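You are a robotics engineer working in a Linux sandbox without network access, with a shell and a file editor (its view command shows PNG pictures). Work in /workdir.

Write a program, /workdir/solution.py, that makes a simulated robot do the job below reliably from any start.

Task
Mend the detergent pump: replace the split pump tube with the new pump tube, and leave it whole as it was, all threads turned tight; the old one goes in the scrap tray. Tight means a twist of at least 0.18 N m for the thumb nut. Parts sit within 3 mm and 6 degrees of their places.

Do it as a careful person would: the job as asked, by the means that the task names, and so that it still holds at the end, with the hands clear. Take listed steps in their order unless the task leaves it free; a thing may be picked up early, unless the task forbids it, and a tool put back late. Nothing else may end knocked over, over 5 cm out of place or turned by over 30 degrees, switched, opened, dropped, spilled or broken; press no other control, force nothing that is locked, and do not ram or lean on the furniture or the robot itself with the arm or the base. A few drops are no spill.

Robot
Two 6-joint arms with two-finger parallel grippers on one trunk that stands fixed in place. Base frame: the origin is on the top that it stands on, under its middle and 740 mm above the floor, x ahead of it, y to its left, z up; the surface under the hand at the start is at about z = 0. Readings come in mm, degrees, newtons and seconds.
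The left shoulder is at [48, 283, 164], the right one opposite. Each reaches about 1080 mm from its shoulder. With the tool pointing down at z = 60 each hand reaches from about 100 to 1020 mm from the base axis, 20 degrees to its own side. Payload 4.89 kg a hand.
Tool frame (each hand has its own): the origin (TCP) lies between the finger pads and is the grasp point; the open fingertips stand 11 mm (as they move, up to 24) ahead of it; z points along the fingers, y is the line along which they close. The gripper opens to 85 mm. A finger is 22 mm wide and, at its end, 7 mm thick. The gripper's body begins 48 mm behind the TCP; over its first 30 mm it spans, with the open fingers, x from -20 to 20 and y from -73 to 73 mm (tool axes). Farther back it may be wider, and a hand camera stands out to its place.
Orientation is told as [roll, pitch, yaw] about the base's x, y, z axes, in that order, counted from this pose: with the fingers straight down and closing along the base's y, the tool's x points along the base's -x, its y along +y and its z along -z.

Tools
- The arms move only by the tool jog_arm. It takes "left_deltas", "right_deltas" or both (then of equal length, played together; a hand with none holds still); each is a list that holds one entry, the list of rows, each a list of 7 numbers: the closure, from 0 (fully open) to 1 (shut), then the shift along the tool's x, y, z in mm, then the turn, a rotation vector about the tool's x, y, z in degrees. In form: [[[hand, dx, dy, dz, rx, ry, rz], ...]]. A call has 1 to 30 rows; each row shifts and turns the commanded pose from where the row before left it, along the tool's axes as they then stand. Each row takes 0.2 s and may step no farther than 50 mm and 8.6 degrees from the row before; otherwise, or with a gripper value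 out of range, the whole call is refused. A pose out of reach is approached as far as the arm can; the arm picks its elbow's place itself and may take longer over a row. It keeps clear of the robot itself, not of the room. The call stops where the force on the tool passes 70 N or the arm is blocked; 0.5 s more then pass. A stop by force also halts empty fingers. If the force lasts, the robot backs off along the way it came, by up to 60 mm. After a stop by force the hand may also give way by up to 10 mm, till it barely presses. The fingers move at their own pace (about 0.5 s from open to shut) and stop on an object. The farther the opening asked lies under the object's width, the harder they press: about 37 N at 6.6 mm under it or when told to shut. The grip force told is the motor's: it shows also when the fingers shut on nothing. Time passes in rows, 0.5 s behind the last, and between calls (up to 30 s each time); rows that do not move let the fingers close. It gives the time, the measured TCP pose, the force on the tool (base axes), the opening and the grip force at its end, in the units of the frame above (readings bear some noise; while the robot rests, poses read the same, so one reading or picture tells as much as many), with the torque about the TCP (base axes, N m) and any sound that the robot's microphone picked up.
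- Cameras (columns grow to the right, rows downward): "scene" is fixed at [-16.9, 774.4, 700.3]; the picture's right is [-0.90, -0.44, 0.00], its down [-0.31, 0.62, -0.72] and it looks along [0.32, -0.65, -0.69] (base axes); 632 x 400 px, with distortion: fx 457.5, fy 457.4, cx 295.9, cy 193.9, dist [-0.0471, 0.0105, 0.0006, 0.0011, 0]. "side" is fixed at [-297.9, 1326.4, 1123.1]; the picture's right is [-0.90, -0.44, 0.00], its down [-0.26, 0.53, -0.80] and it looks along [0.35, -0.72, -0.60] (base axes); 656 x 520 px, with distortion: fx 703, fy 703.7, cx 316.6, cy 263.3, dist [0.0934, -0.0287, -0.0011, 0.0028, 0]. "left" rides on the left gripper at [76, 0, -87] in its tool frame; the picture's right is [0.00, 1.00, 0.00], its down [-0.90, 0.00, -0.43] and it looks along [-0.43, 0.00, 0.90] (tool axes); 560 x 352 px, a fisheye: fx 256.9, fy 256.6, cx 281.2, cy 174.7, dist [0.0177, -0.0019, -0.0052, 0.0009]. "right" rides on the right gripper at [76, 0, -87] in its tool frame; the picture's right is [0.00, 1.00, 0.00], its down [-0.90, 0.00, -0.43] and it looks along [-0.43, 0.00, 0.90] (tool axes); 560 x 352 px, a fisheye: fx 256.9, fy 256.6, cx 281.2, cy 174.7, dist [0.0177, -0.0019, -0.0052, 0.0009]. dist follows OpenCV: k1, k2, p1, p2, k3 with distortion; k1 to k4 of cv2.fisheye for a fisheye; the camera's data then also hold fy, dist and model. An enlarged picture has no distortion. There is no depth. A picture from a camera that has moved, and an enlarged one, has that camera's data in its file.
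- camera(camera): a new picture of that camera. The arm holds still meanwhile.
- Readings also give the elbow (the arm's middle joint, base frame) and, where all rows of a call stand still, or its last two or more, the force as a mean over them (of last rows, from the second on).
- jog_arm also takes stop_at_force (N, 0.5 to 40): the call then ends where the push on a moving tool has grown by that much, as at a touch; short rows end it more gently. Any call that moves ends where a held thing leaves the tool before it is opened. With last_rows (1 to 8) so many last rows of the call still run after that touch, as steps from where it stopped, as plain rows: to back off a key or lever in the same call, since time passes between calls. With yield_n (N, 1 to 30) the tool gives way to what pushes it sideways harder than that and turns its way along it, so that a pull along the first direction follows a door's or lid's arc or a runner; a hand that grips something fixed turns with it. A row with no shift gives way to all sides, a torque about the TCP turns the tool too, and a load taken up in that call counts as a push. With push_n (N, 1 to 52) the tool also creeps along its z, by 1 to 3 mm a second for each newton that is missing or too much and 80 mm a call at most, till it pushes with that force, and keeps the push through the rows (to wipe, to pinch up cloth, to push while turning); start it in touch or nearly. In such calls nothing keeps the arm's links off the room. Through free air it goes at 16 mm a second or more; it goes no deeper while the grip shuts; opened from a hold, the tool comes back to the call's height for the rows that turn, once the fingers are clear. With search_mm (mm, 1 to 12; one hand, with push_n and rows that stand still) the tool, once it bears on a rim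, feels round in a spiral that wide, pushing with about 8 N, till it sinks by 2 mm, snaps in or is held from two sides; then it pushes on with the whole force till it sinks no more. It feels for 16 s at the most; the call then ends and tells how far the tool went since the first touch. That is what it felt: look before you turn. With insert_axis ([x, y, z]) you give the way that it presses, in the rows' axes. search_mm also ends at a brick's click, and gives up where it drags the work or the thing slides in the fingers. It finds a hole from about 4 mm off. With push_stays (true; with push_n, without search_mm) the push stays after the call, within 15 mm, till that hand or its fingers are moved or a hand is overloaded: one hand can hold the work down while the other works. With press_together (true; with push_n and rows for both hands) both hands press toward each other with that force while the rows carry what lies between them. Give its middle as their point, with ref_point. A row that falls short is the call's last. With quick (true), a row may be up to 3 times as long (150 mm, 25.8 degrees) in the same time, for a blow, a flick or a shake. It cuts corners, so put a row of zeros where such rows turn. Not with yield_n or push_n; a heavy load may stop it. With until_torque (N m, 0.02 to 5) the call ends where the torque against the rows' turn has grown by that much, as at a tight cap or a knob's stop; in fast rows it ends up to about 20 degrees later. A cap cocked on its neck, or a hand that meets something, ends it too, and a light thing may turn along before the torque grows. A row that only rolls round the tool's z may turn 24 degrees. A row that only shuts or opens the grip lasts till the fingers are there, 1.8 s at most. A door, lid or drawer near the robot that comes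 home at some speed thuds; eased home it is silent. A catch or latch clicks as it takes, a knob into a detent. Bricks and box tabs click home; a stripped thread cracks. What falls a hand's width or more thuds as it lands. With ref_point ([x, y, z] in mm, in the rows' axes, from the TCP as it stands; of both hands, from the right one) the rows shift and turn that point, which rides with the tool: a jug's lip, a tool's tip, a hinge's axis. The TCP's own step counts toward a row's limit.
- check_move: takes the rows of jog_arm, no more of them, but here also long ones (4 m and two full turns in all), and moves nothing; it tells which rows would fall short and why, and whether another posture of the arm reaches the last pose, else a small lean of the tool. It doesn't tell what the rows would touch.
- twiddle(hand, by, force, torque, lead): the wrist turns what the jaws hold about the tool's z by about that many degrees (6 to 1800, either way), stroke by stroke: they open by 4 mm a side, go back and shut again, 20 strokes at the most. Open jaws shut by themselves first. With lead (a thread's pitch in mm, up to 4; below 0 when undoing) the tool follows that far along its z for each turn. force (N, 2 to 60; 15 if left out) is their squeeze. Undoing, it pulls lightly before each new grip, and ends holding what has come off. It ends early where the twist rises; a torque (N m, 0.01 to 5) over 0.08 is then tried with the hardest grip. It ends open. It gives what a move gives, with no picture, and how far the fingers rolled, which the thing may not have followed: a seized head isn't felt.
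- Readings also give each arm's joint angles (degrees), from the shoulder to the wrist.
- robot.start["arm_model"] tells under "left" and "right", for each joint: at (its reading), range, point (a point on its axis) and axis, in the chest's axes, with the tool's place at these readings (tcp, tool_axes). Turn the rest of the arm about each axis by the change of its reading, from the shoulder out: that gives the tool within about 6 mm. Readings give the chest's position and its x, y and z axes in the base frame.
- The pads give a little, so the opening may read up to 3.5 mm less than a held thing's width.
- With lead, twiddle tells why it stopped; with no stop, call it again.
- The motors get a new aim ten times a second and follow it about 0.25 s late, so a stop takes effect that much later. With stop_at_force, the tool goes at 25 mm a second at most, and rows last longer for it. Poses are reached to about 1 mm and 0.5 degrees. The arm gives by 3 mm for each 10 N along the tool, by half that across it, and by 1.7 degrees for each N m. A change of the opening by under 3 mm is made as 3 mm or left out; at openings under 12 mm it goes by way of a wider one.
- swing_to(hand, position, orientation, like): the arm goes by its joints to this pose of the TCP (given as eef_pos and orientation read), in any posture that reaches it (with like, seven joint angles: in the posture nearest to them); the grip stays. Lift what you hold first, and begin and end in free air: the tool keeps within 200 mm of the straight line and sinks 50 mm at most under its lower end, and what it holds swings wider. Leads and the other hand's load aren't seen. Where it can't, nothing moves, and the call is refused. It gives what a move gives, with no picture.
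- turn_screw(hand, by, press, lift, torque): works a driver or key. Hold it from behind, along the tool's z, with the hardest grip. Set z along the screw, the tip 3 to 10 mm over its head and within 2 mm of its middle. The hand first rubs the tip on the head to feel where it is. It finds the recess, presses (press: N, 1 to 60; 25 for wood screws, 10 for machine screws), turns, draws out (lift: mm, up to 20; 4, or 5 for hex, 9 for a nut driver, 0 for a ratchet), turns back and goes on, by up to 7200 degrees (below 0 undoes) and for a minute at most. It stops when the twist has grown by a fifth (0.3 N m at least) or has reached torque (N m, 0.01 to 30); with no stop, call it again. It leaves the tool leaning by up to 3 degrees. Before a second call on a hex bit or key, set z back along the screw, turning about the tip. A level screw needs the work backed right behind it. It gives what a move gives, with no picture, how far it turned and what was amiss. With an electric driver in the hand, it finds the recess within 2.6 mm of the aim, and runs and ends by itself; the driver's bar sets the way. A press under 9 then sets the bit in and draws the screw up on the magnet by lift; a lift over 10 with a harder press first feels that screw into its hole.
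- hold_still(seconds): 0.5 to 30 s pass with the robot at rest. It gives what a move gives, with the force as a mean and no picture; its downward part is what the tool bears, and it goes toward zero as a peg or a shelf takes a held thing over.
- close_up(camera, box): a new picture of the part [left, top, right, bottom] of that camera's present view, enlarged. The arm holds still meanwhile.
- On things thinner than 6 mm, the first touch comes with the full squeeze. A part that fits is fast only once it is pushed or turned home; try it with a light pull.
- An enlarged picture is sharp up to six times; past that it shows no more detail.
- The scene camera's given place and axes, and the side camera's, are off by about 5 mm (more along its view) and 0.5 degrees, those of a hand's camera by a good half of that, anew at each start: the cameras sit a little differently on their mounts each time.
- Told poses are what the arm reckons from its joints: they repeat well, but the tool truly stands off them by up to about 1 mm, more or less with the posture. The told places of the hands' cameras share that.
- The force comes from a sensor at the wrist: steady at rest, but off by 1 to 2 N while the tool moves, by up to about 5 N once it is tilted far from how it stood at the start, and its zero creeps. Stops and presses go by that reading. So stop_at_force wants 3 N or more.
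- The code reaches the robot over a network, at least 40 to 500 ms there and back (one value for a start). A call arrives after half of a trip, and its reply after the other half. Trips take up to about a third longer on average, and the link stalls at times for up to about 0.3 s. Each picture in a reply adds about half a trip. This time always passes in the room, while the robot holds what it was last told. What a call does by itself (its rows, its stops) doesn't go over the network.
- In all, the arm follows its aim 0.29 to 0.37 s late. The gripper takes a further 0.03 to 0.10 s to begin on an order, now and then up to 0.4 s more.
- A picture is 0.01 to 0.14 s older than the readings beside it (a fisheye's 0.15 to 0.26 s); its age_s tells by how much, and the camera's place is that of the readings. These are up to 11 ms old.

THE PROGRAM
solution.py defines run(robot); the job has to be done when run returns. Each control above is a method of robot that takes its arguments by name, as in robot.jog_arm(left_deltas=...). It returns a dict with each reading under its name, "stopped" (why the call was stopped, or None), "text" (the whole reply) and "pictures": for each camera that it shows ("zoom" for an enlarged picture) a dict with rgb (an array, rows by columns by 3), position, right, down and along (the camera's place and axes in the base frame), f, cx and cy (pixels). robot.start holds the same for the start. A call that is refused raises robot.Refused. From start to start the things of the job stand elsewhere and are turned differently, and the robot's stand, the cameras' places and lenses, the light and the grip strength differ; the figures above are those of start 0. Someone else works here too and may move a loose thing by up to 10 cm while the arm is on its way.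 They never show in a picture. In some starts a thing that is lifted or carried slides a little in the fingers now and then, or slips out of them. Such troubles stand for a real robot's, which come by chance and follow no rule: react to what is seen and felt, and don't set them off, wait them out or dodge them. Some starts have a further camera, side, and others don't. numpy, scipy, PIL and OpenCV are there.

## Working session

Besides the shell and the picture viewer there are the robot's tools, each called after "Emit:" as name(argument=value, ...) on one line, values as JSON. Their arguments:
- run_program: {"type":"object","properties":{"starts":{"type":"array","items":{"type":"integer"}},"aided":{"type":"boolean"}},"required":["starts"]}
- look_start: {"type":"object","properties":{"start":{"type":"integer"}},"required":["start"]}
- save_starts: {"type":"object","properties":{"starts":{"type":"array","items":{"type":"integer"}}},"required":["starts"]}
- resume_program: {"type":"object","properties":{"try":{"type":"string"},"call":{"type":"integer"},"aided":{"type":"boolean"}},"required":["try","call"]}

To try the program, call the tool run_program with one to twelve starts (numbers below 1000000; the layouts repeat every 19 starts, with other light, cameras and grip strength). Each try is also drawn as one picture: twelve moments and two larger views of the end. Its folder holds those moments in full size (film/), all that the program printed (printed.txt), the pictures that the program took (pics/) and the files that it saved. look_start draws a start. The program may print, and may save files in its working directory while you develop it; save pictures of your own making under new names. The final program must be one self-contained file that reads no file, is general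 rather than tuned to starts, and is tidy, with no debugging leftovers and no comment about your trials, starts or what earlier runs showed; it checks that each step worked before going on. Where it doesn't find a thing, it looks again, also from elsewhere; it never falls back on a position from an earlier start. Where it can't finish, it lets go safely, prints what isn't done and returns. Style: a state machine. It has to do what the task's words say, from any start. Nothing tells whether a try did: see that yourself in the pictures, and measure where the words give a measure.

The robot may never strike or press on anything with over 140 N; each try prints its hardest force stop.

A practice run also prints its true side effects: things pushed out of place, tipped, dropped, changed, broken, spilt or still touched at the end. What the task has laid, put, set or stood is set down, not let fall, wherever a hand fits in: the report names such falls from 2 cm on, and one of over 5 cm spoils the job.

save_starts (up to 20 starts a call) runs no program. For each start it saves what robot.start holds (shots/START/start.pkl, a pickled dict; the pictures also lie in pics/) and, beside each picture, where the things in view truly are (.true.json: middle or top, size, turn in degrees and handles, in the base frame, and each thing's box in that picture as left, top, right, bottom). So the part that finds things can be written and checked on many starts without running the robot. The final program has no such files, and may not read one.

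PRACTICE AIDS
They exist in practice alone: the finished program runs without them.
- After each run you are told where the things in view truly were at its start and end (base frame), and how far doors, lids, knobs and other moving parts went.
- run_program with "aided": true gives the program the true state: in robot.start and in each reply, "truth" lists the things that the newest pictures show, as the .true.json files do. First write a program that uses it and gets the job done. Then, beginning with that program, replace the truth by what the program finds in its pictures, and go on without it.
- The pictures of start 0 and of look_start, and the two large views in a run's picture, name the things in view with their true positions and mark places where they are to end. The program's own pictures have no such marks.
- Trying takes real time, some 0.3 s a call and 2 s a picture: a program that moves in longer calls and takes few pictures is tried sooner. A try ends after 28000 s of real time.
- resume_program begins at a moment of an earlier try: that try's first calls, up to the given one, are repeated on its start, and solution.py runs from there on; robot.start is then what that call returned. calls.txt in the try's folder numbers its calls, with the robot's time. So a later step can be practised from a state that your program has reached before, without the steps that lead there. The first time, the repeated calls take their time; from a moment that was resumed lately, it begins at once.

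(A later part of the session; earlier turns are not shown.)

Emit:
run_program(starts=[40,41,42,43,45,46,47,48,49,50,52,56], aided=true)

```text
start 40: the program ran to its end; ended at 1204 s after 392 calls; force stops 0; side effects: none; picture: runs/016_start40/film.png
truly, at the start (base frame, mm): pump body middle [328.0, 63.0, 53.0], turned -96.0 degrees; new pump tube middle [315.0, 391.0, 24.0], turned -5.0 degrees; pump rotor middle [343.0, 61.0, 73.0], turned -96.0 degrees; pump cover middle [343.0, 61.0, 100.0], turned -96.0 degrees; thumb nut middle [348.0, 113.0, 103.0], turned -96.0 degrees; thumb nut middle [338.0, 9.0, 103.0], turned -96.0 degrees; split pump tube middle [320.0, 63.0, 74.0], turned -96.0 degrees; scrap top [343.0, -217.0, 4.0], turned -97.0 degrees; pump leaflet middle [575.0, 73.0, 133.0], turned -89.0 degrees; spares board middle [340.0, 341.0, 4.0], turned -86.0 degrees; scrap tray middle [343.0, -217.0, 15.0], turned -97.0 degrees
truly, at the end (base frame, mm): pump body middle [324.0, 65.0, 53.0], turned -94.0 degrees; new pump tube middle [316.0, 65.0, 74.0], turned -94.0 degrees; pump rotor middle [339.0, 64.0, 73.0], turned -94.0 degrees; pump cover middle [339.0, 63.0, 100.0], turned -94.0 degrees; thumb nut middle [343.0, 116.0, 103.0], turned -117.0 degrees; thumb nut middle [336.0, 12.0, 103.0], turned 164.0 degrees; split pump tube middle [334.0, -216.0, 20.0], turned -97.0 degrees; scrap top [343.0, -217.0, 4.0], turned -97.0 degrees; pump leaflet middle [575.0, 73.0, 133.0], turned -89.0 degrees; spares board middle [340.0, 341.0, 4.0], turned -86.0 degrees; scrap tray middle [343.0, -217.0, 15.0], turned -97.0 degrees

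start 41: the program ran to its end; ended at 1320 s after 403 calls; force stops 0; side effects: none; picture: runs/016_start41/film.png
truly, at the start (base frame, mm): pump body middle [235.0, 147.0, 53.0], turned -139.0 degrees; new pump tube middle [324.0, 357.0, 24.0], turned 142.0 degrees; pump rotor middle [245.0, 136.0, 73.0], turned -139.0 degrees; pump cover middle [245.0, 136.0, 100.0], turned -139.0 degrees; thumb nut middle [284.0, 170.0, 103.0], turned -139.0 degrees; thumb nut middle [206.0, 102.0, 103.0], turned -139.0 degrees; split pump tube middle [230.0, 154.0, 74.0], turned -139.0 degrees; scrap top [322.0, -148.0, 4.0], turned -112.0 degrees; pump leaflet middle [574.0, 9.0, 133.0], turned -92.0 degrees; spares board middle [320.0, 346.0, 4.0], turned -91.0 degrees; scrap tray middle [322.0, -148.0, 15.0], turned -112.0 degrees
truly, at the end (base frame, mm): pump body middle [232.0, 150.0, 53.0], turned -140.0 degrees; new pump tube middle [227.0, 156.0, 74.0], turned -140.0 degrees; pump rotor middle [241.0, 138.0, 73.0], turned -140.0 degrees; pump cover middle [242.0, 137.0, 100.0], turned -140.0 degrees; thumb nut middle [282.0, 171.0, 103.0], turned -157.0 degrees; thumb nut middle [202.0, 105.0, 103.0], turned -177.0 degrees; split pump tube middle [330.0, -151.0, 20.0], turned 68.0 degrees; scrap top [322.0, -148.0, 4.0], turned -112.0 degrees; pump leaflet middle [574.0, 9.0, 133.0], turned -92.0 degrees; scrap tray middle [322.0, -148.0, 15.0], turned -112.0 degrees; spares board middle [320.0, 346.0, 4.0], turned -91.0 degrees

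start 42: the program ran to its end; ended at 1347 s after 403 calls; force stops 0; side effects: none; picture: runs/016_start42/film.png
truly, at the start (base frame, mm): pump body middle [359.0, -92.0, 53.0], turned -123.0 degrees; new pump tube middle [281.0, 304.0, 24.0], turned -162.0 degrees; pump rotor middle [372.0, -100.0, 73.0], turned -123.0 degrees; pump cover middle [372.0, -100.0, 100.0], turned -123.0 degrees; thumb nut middle [400.0, -56.0, 103.0], turned -123.0 degrees; thumb nut middle [344.0, -144.0, 103.0], turned -123.0 degrees; split pump tube middle [352.0, -87.0, 74.0], turned -123.0 degrees; scrap top [315.0, -282.0, 4.0], turned -93.0 degrees; pump leaflet middle [583.0, -42.0, 133.0], turned -93.0 degrees; scrap tray middle [315.0, -282.0, 15.0], turned -93.0 degrees; spares board middle [329.0, 253.0, 4.0], turned -90.0 degrees
truly, at the end (base frame, mm): pump body middle [357.0, -90.0, 53.0], turned -123.0 degrees; new pump tube middle [350.0, -86.0, 74.0], turned -123.0 degrees; pump rotor middle [369.0, -98.0, 73.0], turned -123.0 degrees; pump cover middle [369.0, -99.0, 100.0], turned -123.0 degrees; thumb nut middle [398.0, -55.0, 103.0], turned -128.0 degrees; thumb nut middle [341.0, -142.0, 103.0], turned -152.0 degrees; split pump tube middle [306.0, -283.0, 20.0], turned -93.0 degrees; scrap top [315.0, -282.0, 4.0], turned -93.0 degrees; spares board middle [329.0, 253.0, 4.0], turned -90.0 degrees; pump leaflet middle [583.0, -42.0, 133.0], turned -93.0 degrees

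start 43: the program ran to its end; ended at 1302 s after 420 calls; force stops 0; side effects: none; picture: runs/016_start43/film.png
truly, at the start (base frame, mm): pump body middle [319.0, -7.0, 53.0], turned -96.0 degrees; new pump tube middle [270.0, 354.0, 24.0], turned 176.0 degrees; pump rotor middle [334.0, -9.0, 73.0], turned -96.0 degrees; pump cover middle [334.0, -9.0, 100.0], turned -96.0 degrees; thumb nut middle [340.0, 43.0, 103.0], turned -96.0 degrees; thumb nut middle [329.0, -60.0, 103.0], turned -96.0 degrees; split pump tube middle [311.0, -6.0, 74.0], turned -96.0 degrees; scrap top [340.0, -188.0, 4.0], turned -85.0 degrees; pump leaflet middle [585.0, 34.0, 133.0], turned -83.0 degrees; scrap tray middle [340.0, -188.0, 15.0], turned -85.0 degrees; spares board middle [339.0, 390.0, 4.0], turned -84.0 degrees
truly, at the end (base frame, mm): pump body middle [316.0, -4.0, 53.0], turned -94.0 degrees; new pump tube middle [307.0, -3.0, 74.0], turned -93.0 degrees; pump rotor middle [330.0, -5.0, 73.0], turned -93.0 degrees; pump cover middle [332.0, -5.0, 100.0], turned -94.0 degrees; thumb nut middle [334.0, 47.0, 103.0], turned -124.0 degrees; thumb nut middle [327.0, -57.0, 103.0], turned -135.0 degrees; split pump tube middle [330.0, -189.0, 20.0], turned -85.0 degrees; scrap top [340.0, -188.0, 4.0], turned -85.0 degrees; pump leaflet middle [585.0, 34.0, 133.0], turned -83.0 degrees; scrap tray middle [340.0, -188.0, 15.0], turned -85.0 degrees; spares board middle [339.0, 390.0, 4.0], turned -84.0 degrees

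start 45: the program ran to its end; ended at 1355 s after 406 calls; force stops 0; side effects: none; picture: runs/016_start45/film.png
truly, at the start (base frame, mm): pump body middle [261.0, 111.0, 53.0], turned -90.0 degrees; new pump tube middle [230.0, 361.0, 24.0], turned -119.0 degrees; pump rotor middle [276.0, 111.0, 73.0], turned -90.0 degrees; pump cover middle [276.0, 111.0, 100.0], turned -90.0 degrees; thumb nut middle [276.0, 163.0, 103.0], turned -90.0 degrees; thumb nut middle [276.0, 59.0, 103.0], turned -90.0 degrees; split pump tube middle [252.0, 111.0, 74.0], turned -90.0 degrees; scrap top [334.0, -213.0, 4.0], turned -116.0 degrees; pump leaflet middle [608.0, 70.0, 133.0], turned -90.0 degrees; spares board middle [332.0, 361.0, 4.0], turned -93.0 degrees; scrap tray middle [334.0, -213.0, 15.0], turned -116.0 degrees
truly, at the end (base frame, mm): pump body middle [257.0, 112.0, 53.0], turned -89.0 degrees; new pump tube middle [249.0, 112.0, 74.0], turned -89.0 degrees; pump rotor middle [273.0, 112.0, 73.0], turned -89.0 degrees; pump cover middle [273.0, 112.0, 100.0], turned -89.0 degrees; thumb nut middle [272.0, 164.0, 103.0], turned -114.0 degrees; thumb nut middle [273.0, 60.0, 103.0], turned -14.0 degrees; split pump tube middle [326.0, -207.0, 20.0], turned -116.0 degrees; scrap top [334.0, -213.0, 4.0], turned -116.0 degrees; pump leaflet middle [608.0, 70.0, 133.0], turned -90.0 degrees; spares board middle [332.0, 361.0, 4.0], turned -93.0 degrees; scrap tray middle [334.0, -213.0, 15.0], turned -116.0 degrees

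start 46: the program ran to its end; ended at 1342 s after 411 calls; force stops 0; side effects: none; picture: runs/016_start46/film.png
truly, at the start (base frame, mm): pump body middle [357.0, 39.0, 53.0], turned -113.0 degrees; new pump tube middle [288.0, 363.0, 24.0], turned -97.0 degrees; pump rotor middle [370.0, 34.0, 73.0], turned -113.0 degrees; pump cover middle [370.0, 34.0, 100.0], turned -113.0 degrees; thumb nut middle [390.0, 82.0, 103.0], turned -113.0 degrees; thumb nut middle [350.0, -14.0, 103.0], turned -113.0 degrees; split pump tube middle [349.0, 43.0, 74.0], turned -113.0 degrees; scrap top [320.0, -231.0, 4.0], turned -94.0 degrees; pump leaflet middle [590.0, 59.0, 133.0], turned -90.0 degrees; scrap tray middle [320.0, -231.0, 15.0], turned -94.0 degrees; spares board middle [330.0, 381.0, 4.0], turned -88.0 degrees
truly, at the end (base frame, mm): pump body middle [354.0, 41.0, 53.0], turned -113.0 degrees; new pump tube middle [345.0, 44.0, 74.0], turned -113.0 degrees; pump rotor middle [367.0, 35.0, 73.0], turned -113.0 degrees; pump cover middle [367.0, 34.0, 100.0], turned -113.0 degrees; thumb nut middle [387.0, 83.0, 103.0], turned -60.0 degrees; thumb nut middle [347.0, -13.0, 103.0], turned -164.0 degrees; split pump tube middle [312.0, -229.0, 20.0], turned -94.0 degrees; scrap top [320.0, -231.0, 4.0], turned -94.0 degrees; pump leaflet middle [590.0, 59.0, 133.0], turned -90.0 degrees; spares board middle [330.0, 381.0, 4.0], turned -88.0 degrees

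start 47: the program ran to its end; ended at 1545 s after 572 calls; force stops 0; side effects: none; picture: runs/016_start47/film.png
truly, at the start (base frame, mm): pump body middle [261.0, 145.0, 53.0], turned -97.0 degrees; new pump tube middle [239.0, 437.0, 24.0], turned -42.0 degrees; pump rotor middle [276.0, 143.0, 73.0], turned -97.0 degrees; pump cover middle [276.0, 143.0, 100.0], turned -97.0 degrees; thumb nut middle [282.0, 195.0, 103.0], turned -97.0 degrees; thumb nut middle [270.0, 91.0, 103.0], turned -97.0 degrees; split pump tube middle [253.0, 146.0, 74.0], turned -97.0 degrees; scrap top [324.0, -144.0, 4.0], turned -81.0 degrees; pump leaflet middle [597.0, 204.0, 133.0], turned -87.0 degrees; spares board middle [322.0, 370.0, 4.0], turned -101.0 degrees; scrap tray middle [324.0, -144.0, 15.0], turned -81.0 degrees
truly, at the end (base frame, mm): pump body middle [258.0, 146.0, 53.0], turned -95.0 degrees; new pump tube middle [249.0, 146.0, 74.0], turned -96.0 degrees; pump rotor middle [273.0, 145.0, 73.0], turned -95.0 degrees; pump cover middle [274.0, 144.0, 100.0], turned -95.0 degrees; thumb nut middle [278.0, 196.0, 103.0], turned -21.0 degrees; thumb nut middle [268.0, 93.0, 103.0], turned -129.0 degrees; split pump tube middle [316.0, -143.0, 20.0], turned -82.0 degrees; scrap top [324.0, -144.0, 4.0], turned -81.0 degrees; pump leaflet middle [597.0, 204.0, 133.0], turned -87.0 degrees; scrap tray middle [324.0, -144.0, 15.0], turned -81.0 degrees; spares board middle [322.0, 370.0, 4.0], turned -101.0 degrees
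Trouble in take (cover): the cover has moved
Trouble in carry (cover): stopped in row 4 (left hand): the held thing left the tool; the commanded pose is now the measured one
Trouble in insert (cover): it does not go home

start 48: the program ran to its end; ended at 1327 s after 379 calls; force stops 0; side effects: none; picture: runs/016_start48/film.png
truly, at the start (base frame, mm): pump body middle [258.0, -44.0, 53.0], turned -62.0 degrees; new pump tube middle [284.0, 341.0, 24.0], turned 65.0 degrees; pump rotor middle [271.0, -37.0, 73.0], turned -62.0 degrees; pump cover middle [271.0, -37.0, 100.0], turned -62.0 degrees; thumb nut middle [247.0, 10.0, 103.0], turned -62.0 degrees; thumb nut middle [295.0, -83.0, 103.0], turned -62.0 degrees; split pump tube middle [250.0, -48.0, 74.0], turned -62.0 degrees; scrap top [316.0, -272.0, 4.0], turned -61.0 degrees; pump leaflet middle [613.0, 48.0, 133.0], turned -87.0 degrees; scrap tray middle [316.0, -272.0, 15.0], turned -61.0 degrees
truly, at the end (base frame, mm): pump body middle [254.0, -41.0, 53.0], turned -61.0 degrees; new pump tube middle [247.0, -44.0, 74.0], turned -62.0 degrees; pump rotor middle [267.0, -34.0, 73.0], turned -61.0 degrees; pump cover middle [267.0, -34.0, 100.0], turned -61.0 degrees; thumb nut middle [243.0, 12.0, 103.0], turned -129.0 degrees; thumb nut middle [293.0, -79.0, 103.0], turned -76.0 degrees; split pump tube middle [306.0, -276.0, 20.0], turned -61.0 degrees; scrap top [316.0, -272.0, 4.0], turned -61.0 degrees; pump leaflet middle [613.0, 48.0, 133.0], turned -87.0 degrees; spares board middle [335.0, 341.0, 4.0], turned -80.0 degrees

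start 49: the program ran to its end; ended at 1286 s after 406 calls; force stops 0; side effects: none; picture: runs/016_start49/film.png
truly, at the start (base frame, mm): pump body middle [359.0, 1.0, 53.0], turned -113.0 degrees; new pump tube middle [276.0, 406.0, 24.0], turned -112.0 degrees; pump rotor middle [373.0, -4.0, 73.0], turned -113.0 degrees; pump cover middle [373.0, -4.0, 100.0], turned -113.0 degrees; thumb nut middle [393.0, 44.0, 103.0], turned -113.0 degrees; thumb nut middle [353.0, -53.0, 103.0], turned -113.0 degrees; split pump tube middle [351.0, 5.0, 74.0], turned -113.0 degrees; scrap top [319.0, -229.0, 4.0], turned -118.0 degrees; pump leaflet middle [581.0, 14.0, 133.0], turned -83.0 degrees; spares board middle [330.0, 381.0, 4.0], turned -93.0 degrees; scrap tray middle [319.0, -229.0, 15.0], turned -118.0 degrees
truly, at the end (base frame, mm): pump body middle [356.0, 3.0, 53.0], turned -112.0 degrees; new pump tube middle [348.0, 6.0, 74.0], turned -112.0 degrees; pump rotor middle [370.0, -3.0, 73.0], turned -112.0 degrees; pump cover middle [371.0, -3.0, 100.0], turned -112.0 degrees; thumb nut middle [390.0, 46.0, 103.0], turned -154.0 degrees; thumb nut middle [351.0, -50.0, 103.0], turned -141.0 degrees; split pump tube middle [311.0, -225.0, 20.0], turned -118.0 degrees; scrap top [319.0, -229.0, 4.0], turned -118.0 degrees; pump leaflet middle [581.0, 14.0, 133.0], turned -83.0 degrees; spares board middle [330.0, 381.0, 4.0], turned -93.0 degrees

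start 50: the program ran to its end; ended at 1476 s after 408 calls; force stops 0; side effects: none; picture: runs/016_start50/film.png
truly, at the start (base frame, mm): pump body middle [291.0, 10.0, 53.0], turned -67.0 degrees; new pump tube middle [258.0, 414.0, 24.0], turned 1.0 degrees; pump rotor middle [304.0, 16.0, 73.0], turned -67.0 degrees; pump cover middle [304.0, 16.0, 100.0], turned -67.0 degrees; thumb nut middle [284.0, 63.0, 103.0], turned -67.0 degrees; thumb nut middle [325.0, -32.0, 103.0], turned -67.0 degrees; split pump tube middle [283.0, 6.0, 74.0], turned -67.0 degrees; scrap top [383.0, -222.0, 4.0], turned -61.0 degrees; pump leaflet middle [590.0, 137.0, 133.0], turned -99.0 degrees; scrap tray middle [383.0, -222.0, 15.0], turned -61.0 degrees
truly, at the end (base frame, mm): pump body middle [289.0, 12.0, 53.0], turned -66.0 degrees; new pump tube middle [281.0, 8.0, 74.0], turned -66.0 degrees; pump rotor middle [303.0, 18.0, 73.0], turned -66.0 degrees; pump cover middle [303.0, 18.0, 100.0], turned -66.0 degrees; thumb nut middle [282.0, 66.0, 103.0], turned -90.0 degrees; thumb nut middle [324.0, -29.0, 103.0], turned -107.0 degrees; split pump tube middle [374.0, -225.0, 20.0], turned -61.0 degrees; scrap top [383.0, -222.0, 4.0], turned -61.0 degrees; pump leaflet middle [590.0, 137.0, 133.0], turned -99.0 degrees; spares board middle [328.0, 392.0, 4.0], turned -86.0 degrees; scrap tray middle [383.0, -222.0, 15.0], turned -61.0 degrees

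start 52: the program ran to its end; ended at 1326 s after 419 calls; force stops 0; side effects: none; picture: runs/016_start52/film.png
truly, at the start (base frame, mm): pump body middle [248.0, -12.0, 53.0], turned -122.0 degrees; new pump tube middle [291.0, 364.0, 24.0], turned 6.0 degrees; pump rotor middle [261.0, -20.0, 73.0], turned -122.0 degrees; pump cover middle [261.0, -20.0, 100.0], turned -122.0 degrees; thumb nut middle [289.0, 23.0, 103.0], turned -122.0 degrees; thumb nut middle [233.0, -64.0, 103.0], turned -122.0 degrees; split pump tube middle [241.0, -8.0, 74.0], turned -122.0 degrees; scrap top [398.0, -242.0, 4.0], turned -120.0 degrees; pump leaflet middle [591.0, 132.0, 133.0], turned -92.0 degrees; scrap tray middle [398.0, -242.0, 15.0], turned -120.0 degrees; spares board middle [323.0, 346.0, 4.0], turned -102.0 degrees
truly, at the end (base frame, mm): pump body middle [246.0, -10.0, 53.0], turned -122.0 degrees; new pump tube middle [238.0, -6.0, 74.0], turned -122.0 degrees; pump rotor middle [258.0, -18.0, 73.0], turned -122.0 degrees; pump cover middle [259.0, -19.0, 100.0], turned -122.0 degrees; thumb nut middle [286.0, 26.0, 103.0], turned 162.0 degrees; thumb nut middle [231.0, -62.0, 103.0], turned -153.0 degrees; split pump tube middle [390.0, -237.0, 20.0], turned -120.0 degrees; scrap top [398.0, -242.0, 4.0], turned -120.0 degrees; pump leaflet middle [591.0, 132.0, 133.0], turned -92.0 degrees; spares board middle [323.0, 346.0, 4.0], turned -102.0 degrees

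start 56: the program ran to its end; ended at 1428 s after 456 calls; force stops 0; side effects: none; picture: runs/016_start56/film.png
truly, at the start (base frame, mm): pump body middle [298.0, 0.0, 53.0], turned -104.0 degrees; new pump tube middle [209.0, 411.0, 24.0], turned -17.0 degrees; pump rotor middle [313.0, -4.0, 73.0], turned -104.0 degrees; pump cover middle [313.0, -4.0, 100.0], turned -104.0 degrees; thumb nut middle [325.0, 47.0, 103.0], turned -104.0 degrees; thumb nut middle [300.0, -54.0, 103.0], turned -104.0 degrees; split pump tube middle [290.0, 2.0, 74.0], turned -104.0 degrees; scrap top [354.0, -198.0, 4.0], turned -96.0 degrees; pump leaflet middle [538.0, 146.0, 133.0], turned -84.0 degrees; scrap tray middle [354.0, -198.0, 15.0], turned -96.0 degrees
truly, at the end (base frame, mm): pump body middle [295.0, 4.0, 53.0], turned -104.0 degrees; new pump tube middle [287.0, 6.0, 74.0], turned -104.0 degrees; pump rotor middle [309.0, 0.0, 73.0], turned -104.0 degrees; pump cover middle [309.0, 0.0, 100.0], turned -104.0 degrees; thumb nut middle [322.0, 51.0, 103.0], turned -162.0 degrees; thumb nut middle [297.0, -50.0, 103.0], turned 150.0 degrees; split pump tube middle [347.0, -199.0, 20.0], turned -96.0 degrees; scrap top [354.0, -198.0, 4.0], turned -96.0 degrees; pump leaflet middle [538.0, 146.0, 133.0], turned -84.0 degrees; spares board middle [284.0, 338.0, 4.0], turned -85.0 degrees; scrap tray middle [354.0, -198.0, 15.0], turned -96.0 degrees
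Trouble in insert (new tube): it slipped out of the fingers
```

```bash
cd /workdir && ls && wc -l src/*.py && cat lg.sh && ls runs | tail -20
```

```text
build.py
dev
dims.py
dv.py
e1.py
e2.py
e3.py
e4.py
e5.py
e6.py
e7.py
ed.py
hooks.py
inj1.py
lg.sh
lib0.py
mont.py
pics
pk.py
rect.py
runs
shots
show.py
solution.py
src
src_011
st.py
start0
sv.py
t1.py
t2.py
t3.py
t4.py
t5.py
t6.py
t7.py
t8.py
v
x1.py
x2.py
   69 src/a_geom.py
   88 src/b_models.py
  114 src/c_vision.py
   41 src/d_search.py
  153 src/e_hand.py
  505 src/f_job.py
  970 total
sed -e 's/  */ /g' -e "s/'head pan, tilt': \[[^]]*\],\? \?//" -e 's/{}//' -e 's/jog_arm //' -e "s/'stop_at_force': /saf/" -e 's/stopped in row \([0-9]*\) (left hand)/r\1/' -e 's/, /,/g' -e 's/; the commanded pose.*//' 
015_start43
015_start45
015_start46
015_start47
015_start48
015_start49
015_start50
015_start52
016_start40
016_start41
016_start42
016_start43
016_start45
016_start46
016_start47
016_start48
016_start49
016_start50
016_start52
016_start56
```

```bash
cd /workdir && cat src/f_job.py
```

```text
# ----------------------------------------------------------------------- job

TRAVEL_HEIGHT, CARRY_HEIGHT, SURVEY_HEIGHT = 155, 180, 320
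FARTHEST = 435
WHOLE_BENCH = (300, 100), (220, 560)
BENCH, TRAY, SEAT = "on the bench", "in the scrap tray", "on the pump"
THREAD_LENGTH, THREAD_PITCH = 6.0, 1.0
TIGHT = 0.25

# Expected errors of a pose along and about its own axes (mm, degrees).
STANDING = (8, 8, 0.01, 0.01, 0.01, 8)
ANYHOW = (8, 8, 6, 10, 10, 8)
SEATED = (1.5, 1.5, 2, 2, 2, 4)
HELD = (1, 1, 4, 2, 2, 5)
MOUNT = (3, 3, 6, 0.3, 0.3, 0.3)


class Thing:
    """match is the share of its silhouette that has to be seen for it to count as found."""

    def __init__(self, name, shape, symmetry, match):
        self.name, self.shape, self.symmetry, self.match = name, shape, symmetry, match
        self.rim = np.vstack([prism.points + prism.fillet * prism.normals for prism in shape])
        self.middle = (self.rim.min(axis=0) + self.rim.max(axis=0)) / 2
        self.radius = np.linalg.norm(self.rim - self.middle, axis=1).max()
        self.height = max(prism.top for prism in shape)
        self.pose, self.place = None, BENCH

    def bounds(self, pose, margin):
        rim = self.rim + margin * unit(self.rim - self.middle)
        return apply(pose, np.vstack([rim, rim + self.height * UP]))


class Part(Thing):
    """seat is its pose on the pump, entry how far above that it first meets the pump, and
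    grasps are (hand pose, width between the fingers, dislike). Its place is None where it lies anyhow."""

    def __init__(self, name, shape, symmetry, match, seat, entry, grasps, place=SEAT):
        super().__init__(name, shape, symmetry, match)
        self.seat, self.entry, self.grasps, self.place = seat, entry, grasps, place
        self.threaded = shape is NUT_SHAPE


def tube(name, place):
    grasps = [(at(0, -56, 44, yaw), width, dislike)
              for yaw, width, dislike in ((0, 12, 0), (180, 12, 0), (90, 24, 150), (270, 24, 150))]
    return Part(name, TUBE_SHAPE, 360, 0.5, at(z=56), 33, grasps, place)


def nut(name, x):
    grasps = [(at(0, 0, 26.5, yaw), 26.3, 0) for yaw in range(0, 360, 30)]
    return Part(name, NUT_SHAPE, 1, 0.7, at(x, 0, 94), 11, grasps)


class Job:
    """A state machine: each state is a method that gives the next one, or None at the end."""

    def __init__(self, robot):
        self.robot = robot
        self.hand, self.idle_hand = Hand(robot, "left"), Hand(robot, "right")
        self.pump = Thing("pump", PUMP_SHAPE, 360, 0.55)
        self.tray = Thing("scrap tray", TRAY_SHAPE, 180, 0.6)
        self.old_tube, self.new_tube = tube("split tube", SEAT), tube("new tube", None)
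        rotor = Part("rotor", ROTOR_SHAPE, 90, 0.55, at(z=58), 19,
                     [(at(0, 0, 41.5, yaw), 18, 0) for yaw in range(0, 360, 45)])
        cover = Part("cover", COVER_SHAPE, 180, 0.55, at(z=89), 17,
                     [(at(0, 0, 30.5, yaw), 20, 0 if yaw % 180 == 90 else 200) for yaw in range(0, 360, 45)])
        nuts = [nut("first thumb nut", 52), nut("second thumb nut", -52)]
        self.parts = [self.old_tube, self.new_tube, rotor, cover, *nuts]
        self.steps = [*((part, BENCH) for part in (*nuts, cover, rotor)), (self.old_tube, TRAY),
                      *((part, SEAT) for part in (self.new_tube, rotor, cover, *nuts))]
        self.part, self.destination = self.steps[0]
        self.in_hand = self.taken_from = None
        self.bare = np.zeros(BENCH_CELLS.shape[:2], bool)
        self.retry, self.mishaps = self.get_bearings, 0

    def run(self):
        state = self.prepare
        while state:
            try:
                state = state()
            except (Mishap, self.robot.Refused) as mishap:
                print(f"Trouble in {state.__name__} ({self.part.name}): {mishap}")
                self.mishaps += 1
                state = None if state == self.withdraw else self.recover if self.mishaps < 8 else self.withdraw
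        for part, destination in self.steps:
            print(f"Not done: putting the {part.name} {destination}.")

    # States

    def prepare(self):
        """Swings the right forearm up out of the way and raises the left hand."""
        idle = self.idle_hand
        elbow, axis = idle.joints[3], np.array(idle.model["axis"][3])
        idle.move(frame(elbow, turn(-45 * axis)) @ at(*-elbow) @ idle.pose)
        x, y, z = self.hand.pose[:3, 3]
        self.hand.move(at(x - 30, y, max(z, SURVEY_HEIGHT + 20)), at(400, y, SURVEY_HEIGHT + 10))
        return self.get_bearings

    def get_bearings(self):
        """Finds the pump, the tray, the new tube and the bare bench."""
        views = self.survey(*WHOLE_BENCH)
        for thing in (self.pump, self.tray, self.new_tube):
            found = self.candidates(thing, views, *WHOLE_BENCH)
            if not found:
                raise Mishap(f"the {thing.name} is not to be seen")
            self.note(thing, found[0])
        self.map_bench(views)
        return self.calibrate

    def calibrate(self):
        """Measures how the camera sits on the hand, from views all round the pump."""
        pump, hand, views = self.pump, self.hand, []
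        for yaw, z in ((0, 200), (-120, 200), (-120, 145), (0, 145), (120, 145), (120, 200)):
            x, y, _ = apply(pump.pose, pump.middle)
            hand.move(at(x, y, z, hand.heading(pump.pose) + yaw) @ at(15))
            views.append(hand.look_closely(pump.bounds(pump.pose, 10)))
            hand.mount[:] = np.eye(4)
            if len(views) == 1:
                guesses = [pump.pose @ at(*pump.middle, quarter) @ at(*-pump.middle) for quarter in (0, 90, 180, 270)]
                self.note(pump, best_first(fit(pump.shape, guess, views, ANYHOW, (), FAR) for guess in guesses)[0])
            self.note(pump, fit(pump.shape, pump.pose, views, STANDING, self.solids(pump), FAR, MOUNT)[0])
            if fit(pump.shape, pump.pose, views[-1:], FIXED, self.solids(pump), NEAR)[1] < pump.match:
                hand.mount[:] = np.eye(4)
                raise Mishap("the pump is not where it seemed to be")
        self.retry, self.mishaps = self.find, 0
        return self.find

    def find(self):
        self.hand.closure = 0.0
        if self.part.place == SEAT or self.mishaps:
            self.locate(self.pump)
        if self.part.place != SEAT:
            self.locate(self.part)
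        return self.take

    def take(self):
        part, hand = self.part, self.hand
        grasp, width = self.choose_grasp()
        hand.closure = 1 - (width + 16) / FULL_OPENING
        self.travel(at(z=40) @ part.pose @ grasp)
        self.confirm(self.pump if part.place == SEAT else part)
        goal = part.pose @ grasp
        hand.centre(goal)
        if hand.feel(goal[2, 3]) > 5:
            raise Mishap("the fingers met something")
        hand.grip(0)
        if abs(hand.opening - width) > 3.5:
            raise Mishap("it is not between the fingers")
        self.taken_from = part.pose
        self.in_hand = at(y=-(inv(hand.pose) @ goal)[1, 3]) @ inv(hand.pose) @ part.pose
        screwed_on = part.threaded and self.over_seat(part) and part.pose[2, 3] < part.seat[2, 3] + THREAD_LENGTH - 1
        return self.unscrew if screwed_on else self.lift

    def unscrew(self):
        for _ in range(7):
            if "come off" in self.hand.twiddle(by=-1800, lead=-THREAD_PITCH, force=20, torque=2 * TIGHT):
                self.hand.grip(0)
                return self.lift
        self.release()
        raise Mishap("it does not come off its stud")

    def lift(self):
        part, hand = self.part, self.hand
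        height, unloaded, part.place = hand.height, hand.force, None
        risen = any(hand.feel(height + part.entry + 5, force=9) < 4 for _ in range(4))
        if not risen or (unloaded - hand.force)[2] > 4.5:
            self.check_hold()
            hand.feel(height, force=12)
            self.release()
            part.place = SEAT if self.over_seat(part) else None
            raise Mishap("it does not come free")
        return self.carry

    def carry(self):
        self.rise()
        self.measure_hold()
        if self.destination == BENCH or tilt_of(self.in_hand) > 15:
            return self.set_aside
        return self.discard if self.destination == TRAY else self.insert

    def set_aside(self):
        self.set_down(self.choose_spot(), BENCH)
        return self.advance if self.destination == BENCH else self.find

    def discard(self):
        self.locate(self.tray)
        spots = [self.tray.pose @ at(z=4, yaw=yaw) @ at(*-self.part.middle) for yaw in (0, 180)]
        spot = min(spots, key=lambda spot: abs(self.hand.roll(spot @ inv(self.in_hand))))
        self.set_down(spot, TRAY)
        return self.check_tray

    def check_tray(self):
        self.hand.closure = 0.0
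        if not self.lies_in_tray(self.part):
            raise Mishap("it is not in the tray")
        return self.advance

    def insert(self):
        part, hand = self.part, self.hand
        self.locate(self.pump)
        self.measure_hold()
        seat = self.pump.pose @ part.seat
        if part.threaded:
            seat = at(*seat[:3, 3], hand.heading(seat) + yaw_of(self.in_hand))
        goal = seat @ inv(self.in_hand)
        self.travel(at(z=part.entry + 14) @ goal)
        self.push_home(at(z=THREAD_LENGTH * part.threaded) @ goal)
        self.release()
        part.place = SEAT
        return self.tighten if part.threaded else self.check_seat

    def tighten(self):
        part, hand = self.part, self.hand
        self.locate(self.pump)
        home = at(*part.pose[:3, 3], hand.heading(part.pose)) @ at(z=27.5)
        self.travel(at(z=30) @ home)
        hand.centre(home)
        if hand.feel(home[2, 3] + THREAD_LENGTH) < 4:
            for _ in range(6):
                if hand.twiddle(by=1800, lead=THREAD_PITCH, force=20, torque=TIGHT + 0.03) and hand.holds_twist(TIGHT):
                    self.rise()
                    return self.check_seat
                if hand.height < home[2, 3] - 1:
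                    hand.feel(home[2, 3] + 1)
        part.place = None
        raise Mishap("it does not turn tight")

    def check_seat(self):
        self.hand.closure = 0.0
        views = self.locate(self.pump) + self.views_of(self.pump, self.pump.pose, (-100, 100))
        if not self.is_seated(self.part, views):
            self.part.place = None
            raise Mishap("it does not sit in its place")
        return self.advance

    def advance(self):
        self.steps.pop(0)
        self.mishaps = 0
        if self.steps:
            self.part, self.destination = self.steps[0]
        return self.find if self.steps else self.review

    def review(self):
        """Makes sure that the split tube is still in the tray."""
        self.part, self.destination = self.old_tube, TRAY
        self.steps.append((self.part, self.destination))
        if not self.lies_in_tray(self.part):
            return self.find
        self.steps.pop()
        return self.withdraw

    def recover(self):
        """Backs away, then goes on with what is still held or begins the step again."""
        hand = self.hand
        if self.in_hand is not None and not hand.holding:
            lost = hand.pose @ self.in_hand
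            self.part.pose = self.taken_from if apart(lost, self.taken_from) < 20 else levelled(lost)
            self.part.place = self.in_hand = None
        if self.in_hand is None:
            hand.grip(hand.opening + 8)
        with suppress(OutOfReach):
            hand.feel(min(hand.height + 35, SURVEY_HEIGHT), force=12)
            self.rise()
        if self.in_hand is None:
            return self.retry
        return self.carry if self.mishaps % 3 else self.set_aside

    def withdraw(self):
        """Sets down whatever is still held and takes the hand clear."""
        hand = self.hand
        self.rise()
        if self.in_hand is not None and hand.holding:
            try:
                self.set_down(self.choose_spot(), BENCH)
            except Mishap:
                self.set_down(self.taken_from, None)
        hand.closure = 0.0
        self.travel(at(350, 100, SURVEY_HEIGHT))
        return None

    # Seeing

    def things(self, but=None):
        if self.in_hand is not None:
            self.part.pose = self.hand.pose @ self.in_hand
        return [thing for thing in (self.pump, self.tray, *self.parts) if thing.pose is not None and thing is not but]

    def solids(self, but=None):
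        return [(thing.shape, thing.pose) for thing in self.things(but) if thing is not self.tray]

    def note(self, thing, pose):
        thing.pose = pose if isinstance(thing, Part) else levelled(pose)
        for part in self.parts:
            if part.place == SEAT:
                part.pose = self.pump.pose @ part.seat

    def survey(self, centre, span):
        """Three views of a stretch of the bench from high up, and from elsewhere after each mishap."""
        views = []
        x, y = np.clip(centre[0] + span[0] - 120, 300, 400) - 10 * self.mishaps, centre[1] + 20 - 10 * self.mishaps
        for aside in (0.5, 0, -0.45):
            with suppress(OutOfReach):
                self.travel(at(x, np.clip(y + aside * span[1], -260, 520), SURVEY_HEIGHT, pitch=22))
            views.append(self.hand.look())
        return views

    def map_bench(self, views):
        for view in views:
            shown, bare = bare_bench(view, self.solids())
            self.bare[shown] = bare[shown]

    def candidates(self, thing, views, centre, span, heights=(0,)):
        """Poses at which the views agree on seeing the thing, the likeliest first."""
        fits = [fit(thing.shape, guess, views, ANYHOW, self.solids(thing), ROUGH)
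                for z in heights for guess in search(thing.shape, views, (*centre, z), span, thing.symmetry)]
        return best_first(fitted for fitted in fits if fitted[1] > thing.match / 2 and self.has_room(thing, fitted[0]))

    def has_room(self, thing, pose):
        """Whether the thing could be there without lying inside another."""
        solids = self.solids(thing) if isinstance(thing, Part) else []
        return np.mean(gaps(apply(pose, thing.rim + 6 * UP), solids) < 1) < 0.4

    def viewpoint(self, thing, pose, aside):
        """A pose above the thing; near the arm's column the hand has to lean in from outside."""
        x, y, z = apply(pose, thing.middle + thing.height * UP)
        lowest = TRAVEL_HEIGHT if self.in_hand is None else CARRY_HEIGHT
        above = at(min(x, FARTHEST - 25), y, max(z + 45 + 0.7 * thing.radius, lowest))
        if self.hand.reach(above) < 250:
            x, y, _ = above[:3, 3] - self.hand.joints[0]
            return above @ at(yaw=math.degrees(math.atan2(y, x))) @ at(45, aside, pitch=22)
        return above @ at(yaw=self.hand.heading(above) + aside) @ at(0.3 * thing.radius)

    def views_of(self, thing, pose, asides):
        views = []
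        for aside in asides:
            with suppress(OutOfReach):
                self.travel(self.viewpoint(thing, pose, aside))
            views.append(self.hand.look_closely(thing.bounds(pose, 12)))
        return views

    def inspect(self, thing, guess, freedom):
        """Goes to look at the thing where it is thought to be; gives the views if it is there."""
        views = self.views_of(thing, guess, (0,) if freedom is STANDING else (-35, 35))
        pose, match = fit(thing.shape, guess, views, freedom, self.solids(thing), FAR)
        if match < thing.match or not self.has_room(thing, pose):
            return None
        self.note(thing, pose)
        return views

    def locate(self, thing):
        """Measures where the thing is: at its last place, else round there, else anywhere on the bench."""
        close_views = self.inspect(thing, thing.pose, STANDING if thing.place else ANYHOW)
        if close_views:
            return close_views
        heights = (0,)
        if isinstance(thing, Part):
            thing.place, heights = None, (0, 56, 75, 94)
        for area in ((apply(thing.pose, thing.middle)[:2], (160, 160)), WHOLE_BENCH):
            views = self.survey(*area)
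            for guess in self.candidates(thing, views, *area, heights)[:3]:
                twist = yaw_of(thing.pose) - yaw_of(guess)
                close_views = self.inspect(thing, guess @ at(yaw=twist - wrap(twist, thing.symmetry)), ANYHOW)
                if close_views:
                    self.map_bench(views)
                    return close_views
        raise Mishap(f"the {thing.name} is not to be seen")

    def confirm(self, thing):
        """A last look from where the hand is."""
        view = self.hand.look_closely(thing.bounds(thing.pose, 8))
        pose, match = fit(thing.shape, thing.pose, [view], STANDING, self.solids(thing), NEAR)
        if match < 0.8 * thing.match:
            raise Mishap(f"the {thing.name} has moved")
        self.note(thing, pose)

    def check_hold(self):
        if not self.hand.holding:
            raise Mishap("it slipped out of the fingers")

    def measure_hold(self):
        part, hand = self.part, self.hand
        self.check_hold()
        guess = hand.pose @ self.in_hand
        view = hand.look_closely(part.bounds(guess, 10))
        pose, match = fit(part.shape, guess, [view], HELD, (), FAR)
        if match > 0.8 * part.match:
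            self.in_hand = inv(hand.pose) @ pose

    def over_seat(self, part):
        return apart(part.pose, self.pump.pose @ part.seat) < 4

    def is_seated(self, part, views):
        pose, match = fit(part.shape, part.pose, views, SEATED, self.solids(part), NEAR)
        error = inv(part.pose) @ pose
        return (match > 0.7 * part.match and np.linalg.norm(error[:3, 3]) < 3
                and tilt_of(error) < 3 and abs(yaw_of(error)) < 5)

    def lies_in_tray(self, part):
        self.locate(self.tray)
        self.locate(part)
        x, y, _ = apply(inv(self.tray.pose), part.bounds(part.pose, 0)).T
        return TRAY_SHAPE[0].plan(x, y).max() < 0

    # Moving

    def lifted(self, pose):
        """The pose, raised to where the hand and its load clear the pump."""
        height = TRAVEL_HEIGHT if self.in_hand is None else CARRY_HEIGHT
        return at(z=max(0, height - pose[2, 3])) @ pose

    def rise(self):
        self.hand.move(self.lifted(self.hand.pose))

    def travel(self, goal):
        """Up, across and gently down."""
        self.hand.move(self.lifted(self.hand.pose), self.lifted(goal))
        if self.hand.height > goal[2, 3] + 4 and self.hand.feel(goal[2, 3], force=8, step=5) > 4:
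            raise Mishap("something is in the way")

    def can_travel(self, goal):
        return self.hand.can_reach(self.lifted(self.hand.pose), self.lifted(goal), at(z=-8) @ goal)

    def clearance(self, goal, opening):
        """How near the hand comes to other things, or to what stands at the back, on its way down to the goal."""
        points = apply(goal, hand_points(opening))
        solids = [*self.solids(self.part), (self.tray.shape, self.tray.pose)]
        return min(gaps(points, solids).min(), (FARTHEST + 0.3 * points[:, 2] - points[:, 0]).min())

    def choose_grasp(self):
        """The hand's pose on the part, and the width there. It leans only where it cannot reach upright."""
        part, hand = self.part, self.hand
        options = []
        for upright, width, dislike in part.grasps:
            for lean in (0, 33, 45):
                grasp = upright @ at(z=-15, pitch=lean) @ at(z=15)
                goal = part.pose @ grasp
                rolls = [abs(hand.roll(goal))]
                if self.destination == SEAT and not part.threaded and not lean:
                    rolls.append(abs(hand.roll(self.pump.pose @ part.seat @ grasp)))
                crowding = max(0, 6 - self.clearance(goal, width + 16))
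                if max(rolls) < 160 and hand.reach(goal) > 255:
                    options.append((max(rolls) + (15 * lean or dislike) + 100 * crowding, grasp, width))
        for _, grasp, width in sorted(options, key=lambda option: option[0]):
            if self.can_travel(part.pose @ grasp):
                return grasp, width
        raise Mishap("no grasp is in reach")

    def choose_spot(self):
        """A pose for the held part on bare bench near the pump."""
        part, hand = self.part, self.hand
        cells, free = BENCH_CELLS[..., :2], np.uint8(self.bare)
        for thing in self.things(but=part):
            outline = (thing.bounds(thing.pose, 30 if thing is self.pump else 0)[:, :2] - cells[0, 0]) / CELL
            cv2.fillConvexPoly(free, cv2.convexHull(np.int32(outline[:, ::-1])), 0)
        need = max(part.radius + 3, 42)
        room = cv2.distanceTransform(free, cv2.DIST_L2, 5) * CELL - need
        reach, from_idle_arm, from_pump = (np.linalg.norm(cells - point[:2], axis=2) for point in
                                           (hand.joints[0], self.idle_hand.joints[0], self.pump.pose[:3, 3]))
        cost = from_pump - 4 * np.minimum(room, 10) + 300 * ((reach > 720) | (from_idle_arm < 380))
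        cost[(room < 0) | (reach < 290 + np.linalg.norm(part.middle))] = np.inf
        cost[(cells[..., 0] < 75 + need) | (cells[..., 0] > FARTHEST - part.radius)] = np.inf
        while np.isfinite(cost.min()):
            x, y = cells[np.unravel_index(cost.argmin(), cost.shape)]
            goals = [at(x, y, 0, yaw) @ at(*-part.middle) @ inv(self.in_hand) for yaw in range(0, 360, 15)]
            goal = min(goals, key=lambda goal: abs(hand.roll(goal)) + 20 * max(0, 20 - self.clearance(goal, 45)))
            if self.clearance(goal, 45) > 8 and self.can_travel(goal):
                return goal @ self.in_hand
            cost[np.linalg.norm(cells - (x, y), axis=2) < 30] = np.inf
        raise Mishap("there is no room on the bench")

    def set_down(self, spot, place):
        part, goal = self.part, spot @ inv(self.in_hand)
        self.travel(at(z=30) @ goal)
        short = self.hand.feel(goal[2, 3] - 8, force=4, step=3)
        self.check_hold()
        if short > 22:
            raise Mishap("something lies under it")
        self.release()
        part.pose, part.place = levelled(part.pose, spot[2, 3]), place

    def push_home(self, goal):
        """Lowers the held part into its seat. It gives way to chamfers, and lifts to try beside where it is stopped."""
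        hand = self.hand
        height, depth, unloaded = hand.height, goal[2, 3] - 4, hand.force
        for x, y in ((0, 0), (1.2, 0), (-1.2, 0), (0, 1.2), (0, -1.2)):
            hand.centre(at(x, y) @ goal)
            hand.feel(depth, force=5, step=2.5)
            for _ in range(3):
                self.check_hold()
                if hand.feel(depth, force=9, step=2, aside=0.2 * (hand.force - unloaded)[:2]) < 6.5:
                    return
            if not any(hand.feel(height, force=12) < 4 for _ in range(3)):
                break
        raise Mishap("it does not go home")

    def release(self):
        hand = self.hand
        self.part.pose, self.in_hand = hand.pose @ self.in_hand, None
        hand.grip(hand.opening + 14)
        self.rise()


def run(robot):
    Job(robot).run()
```

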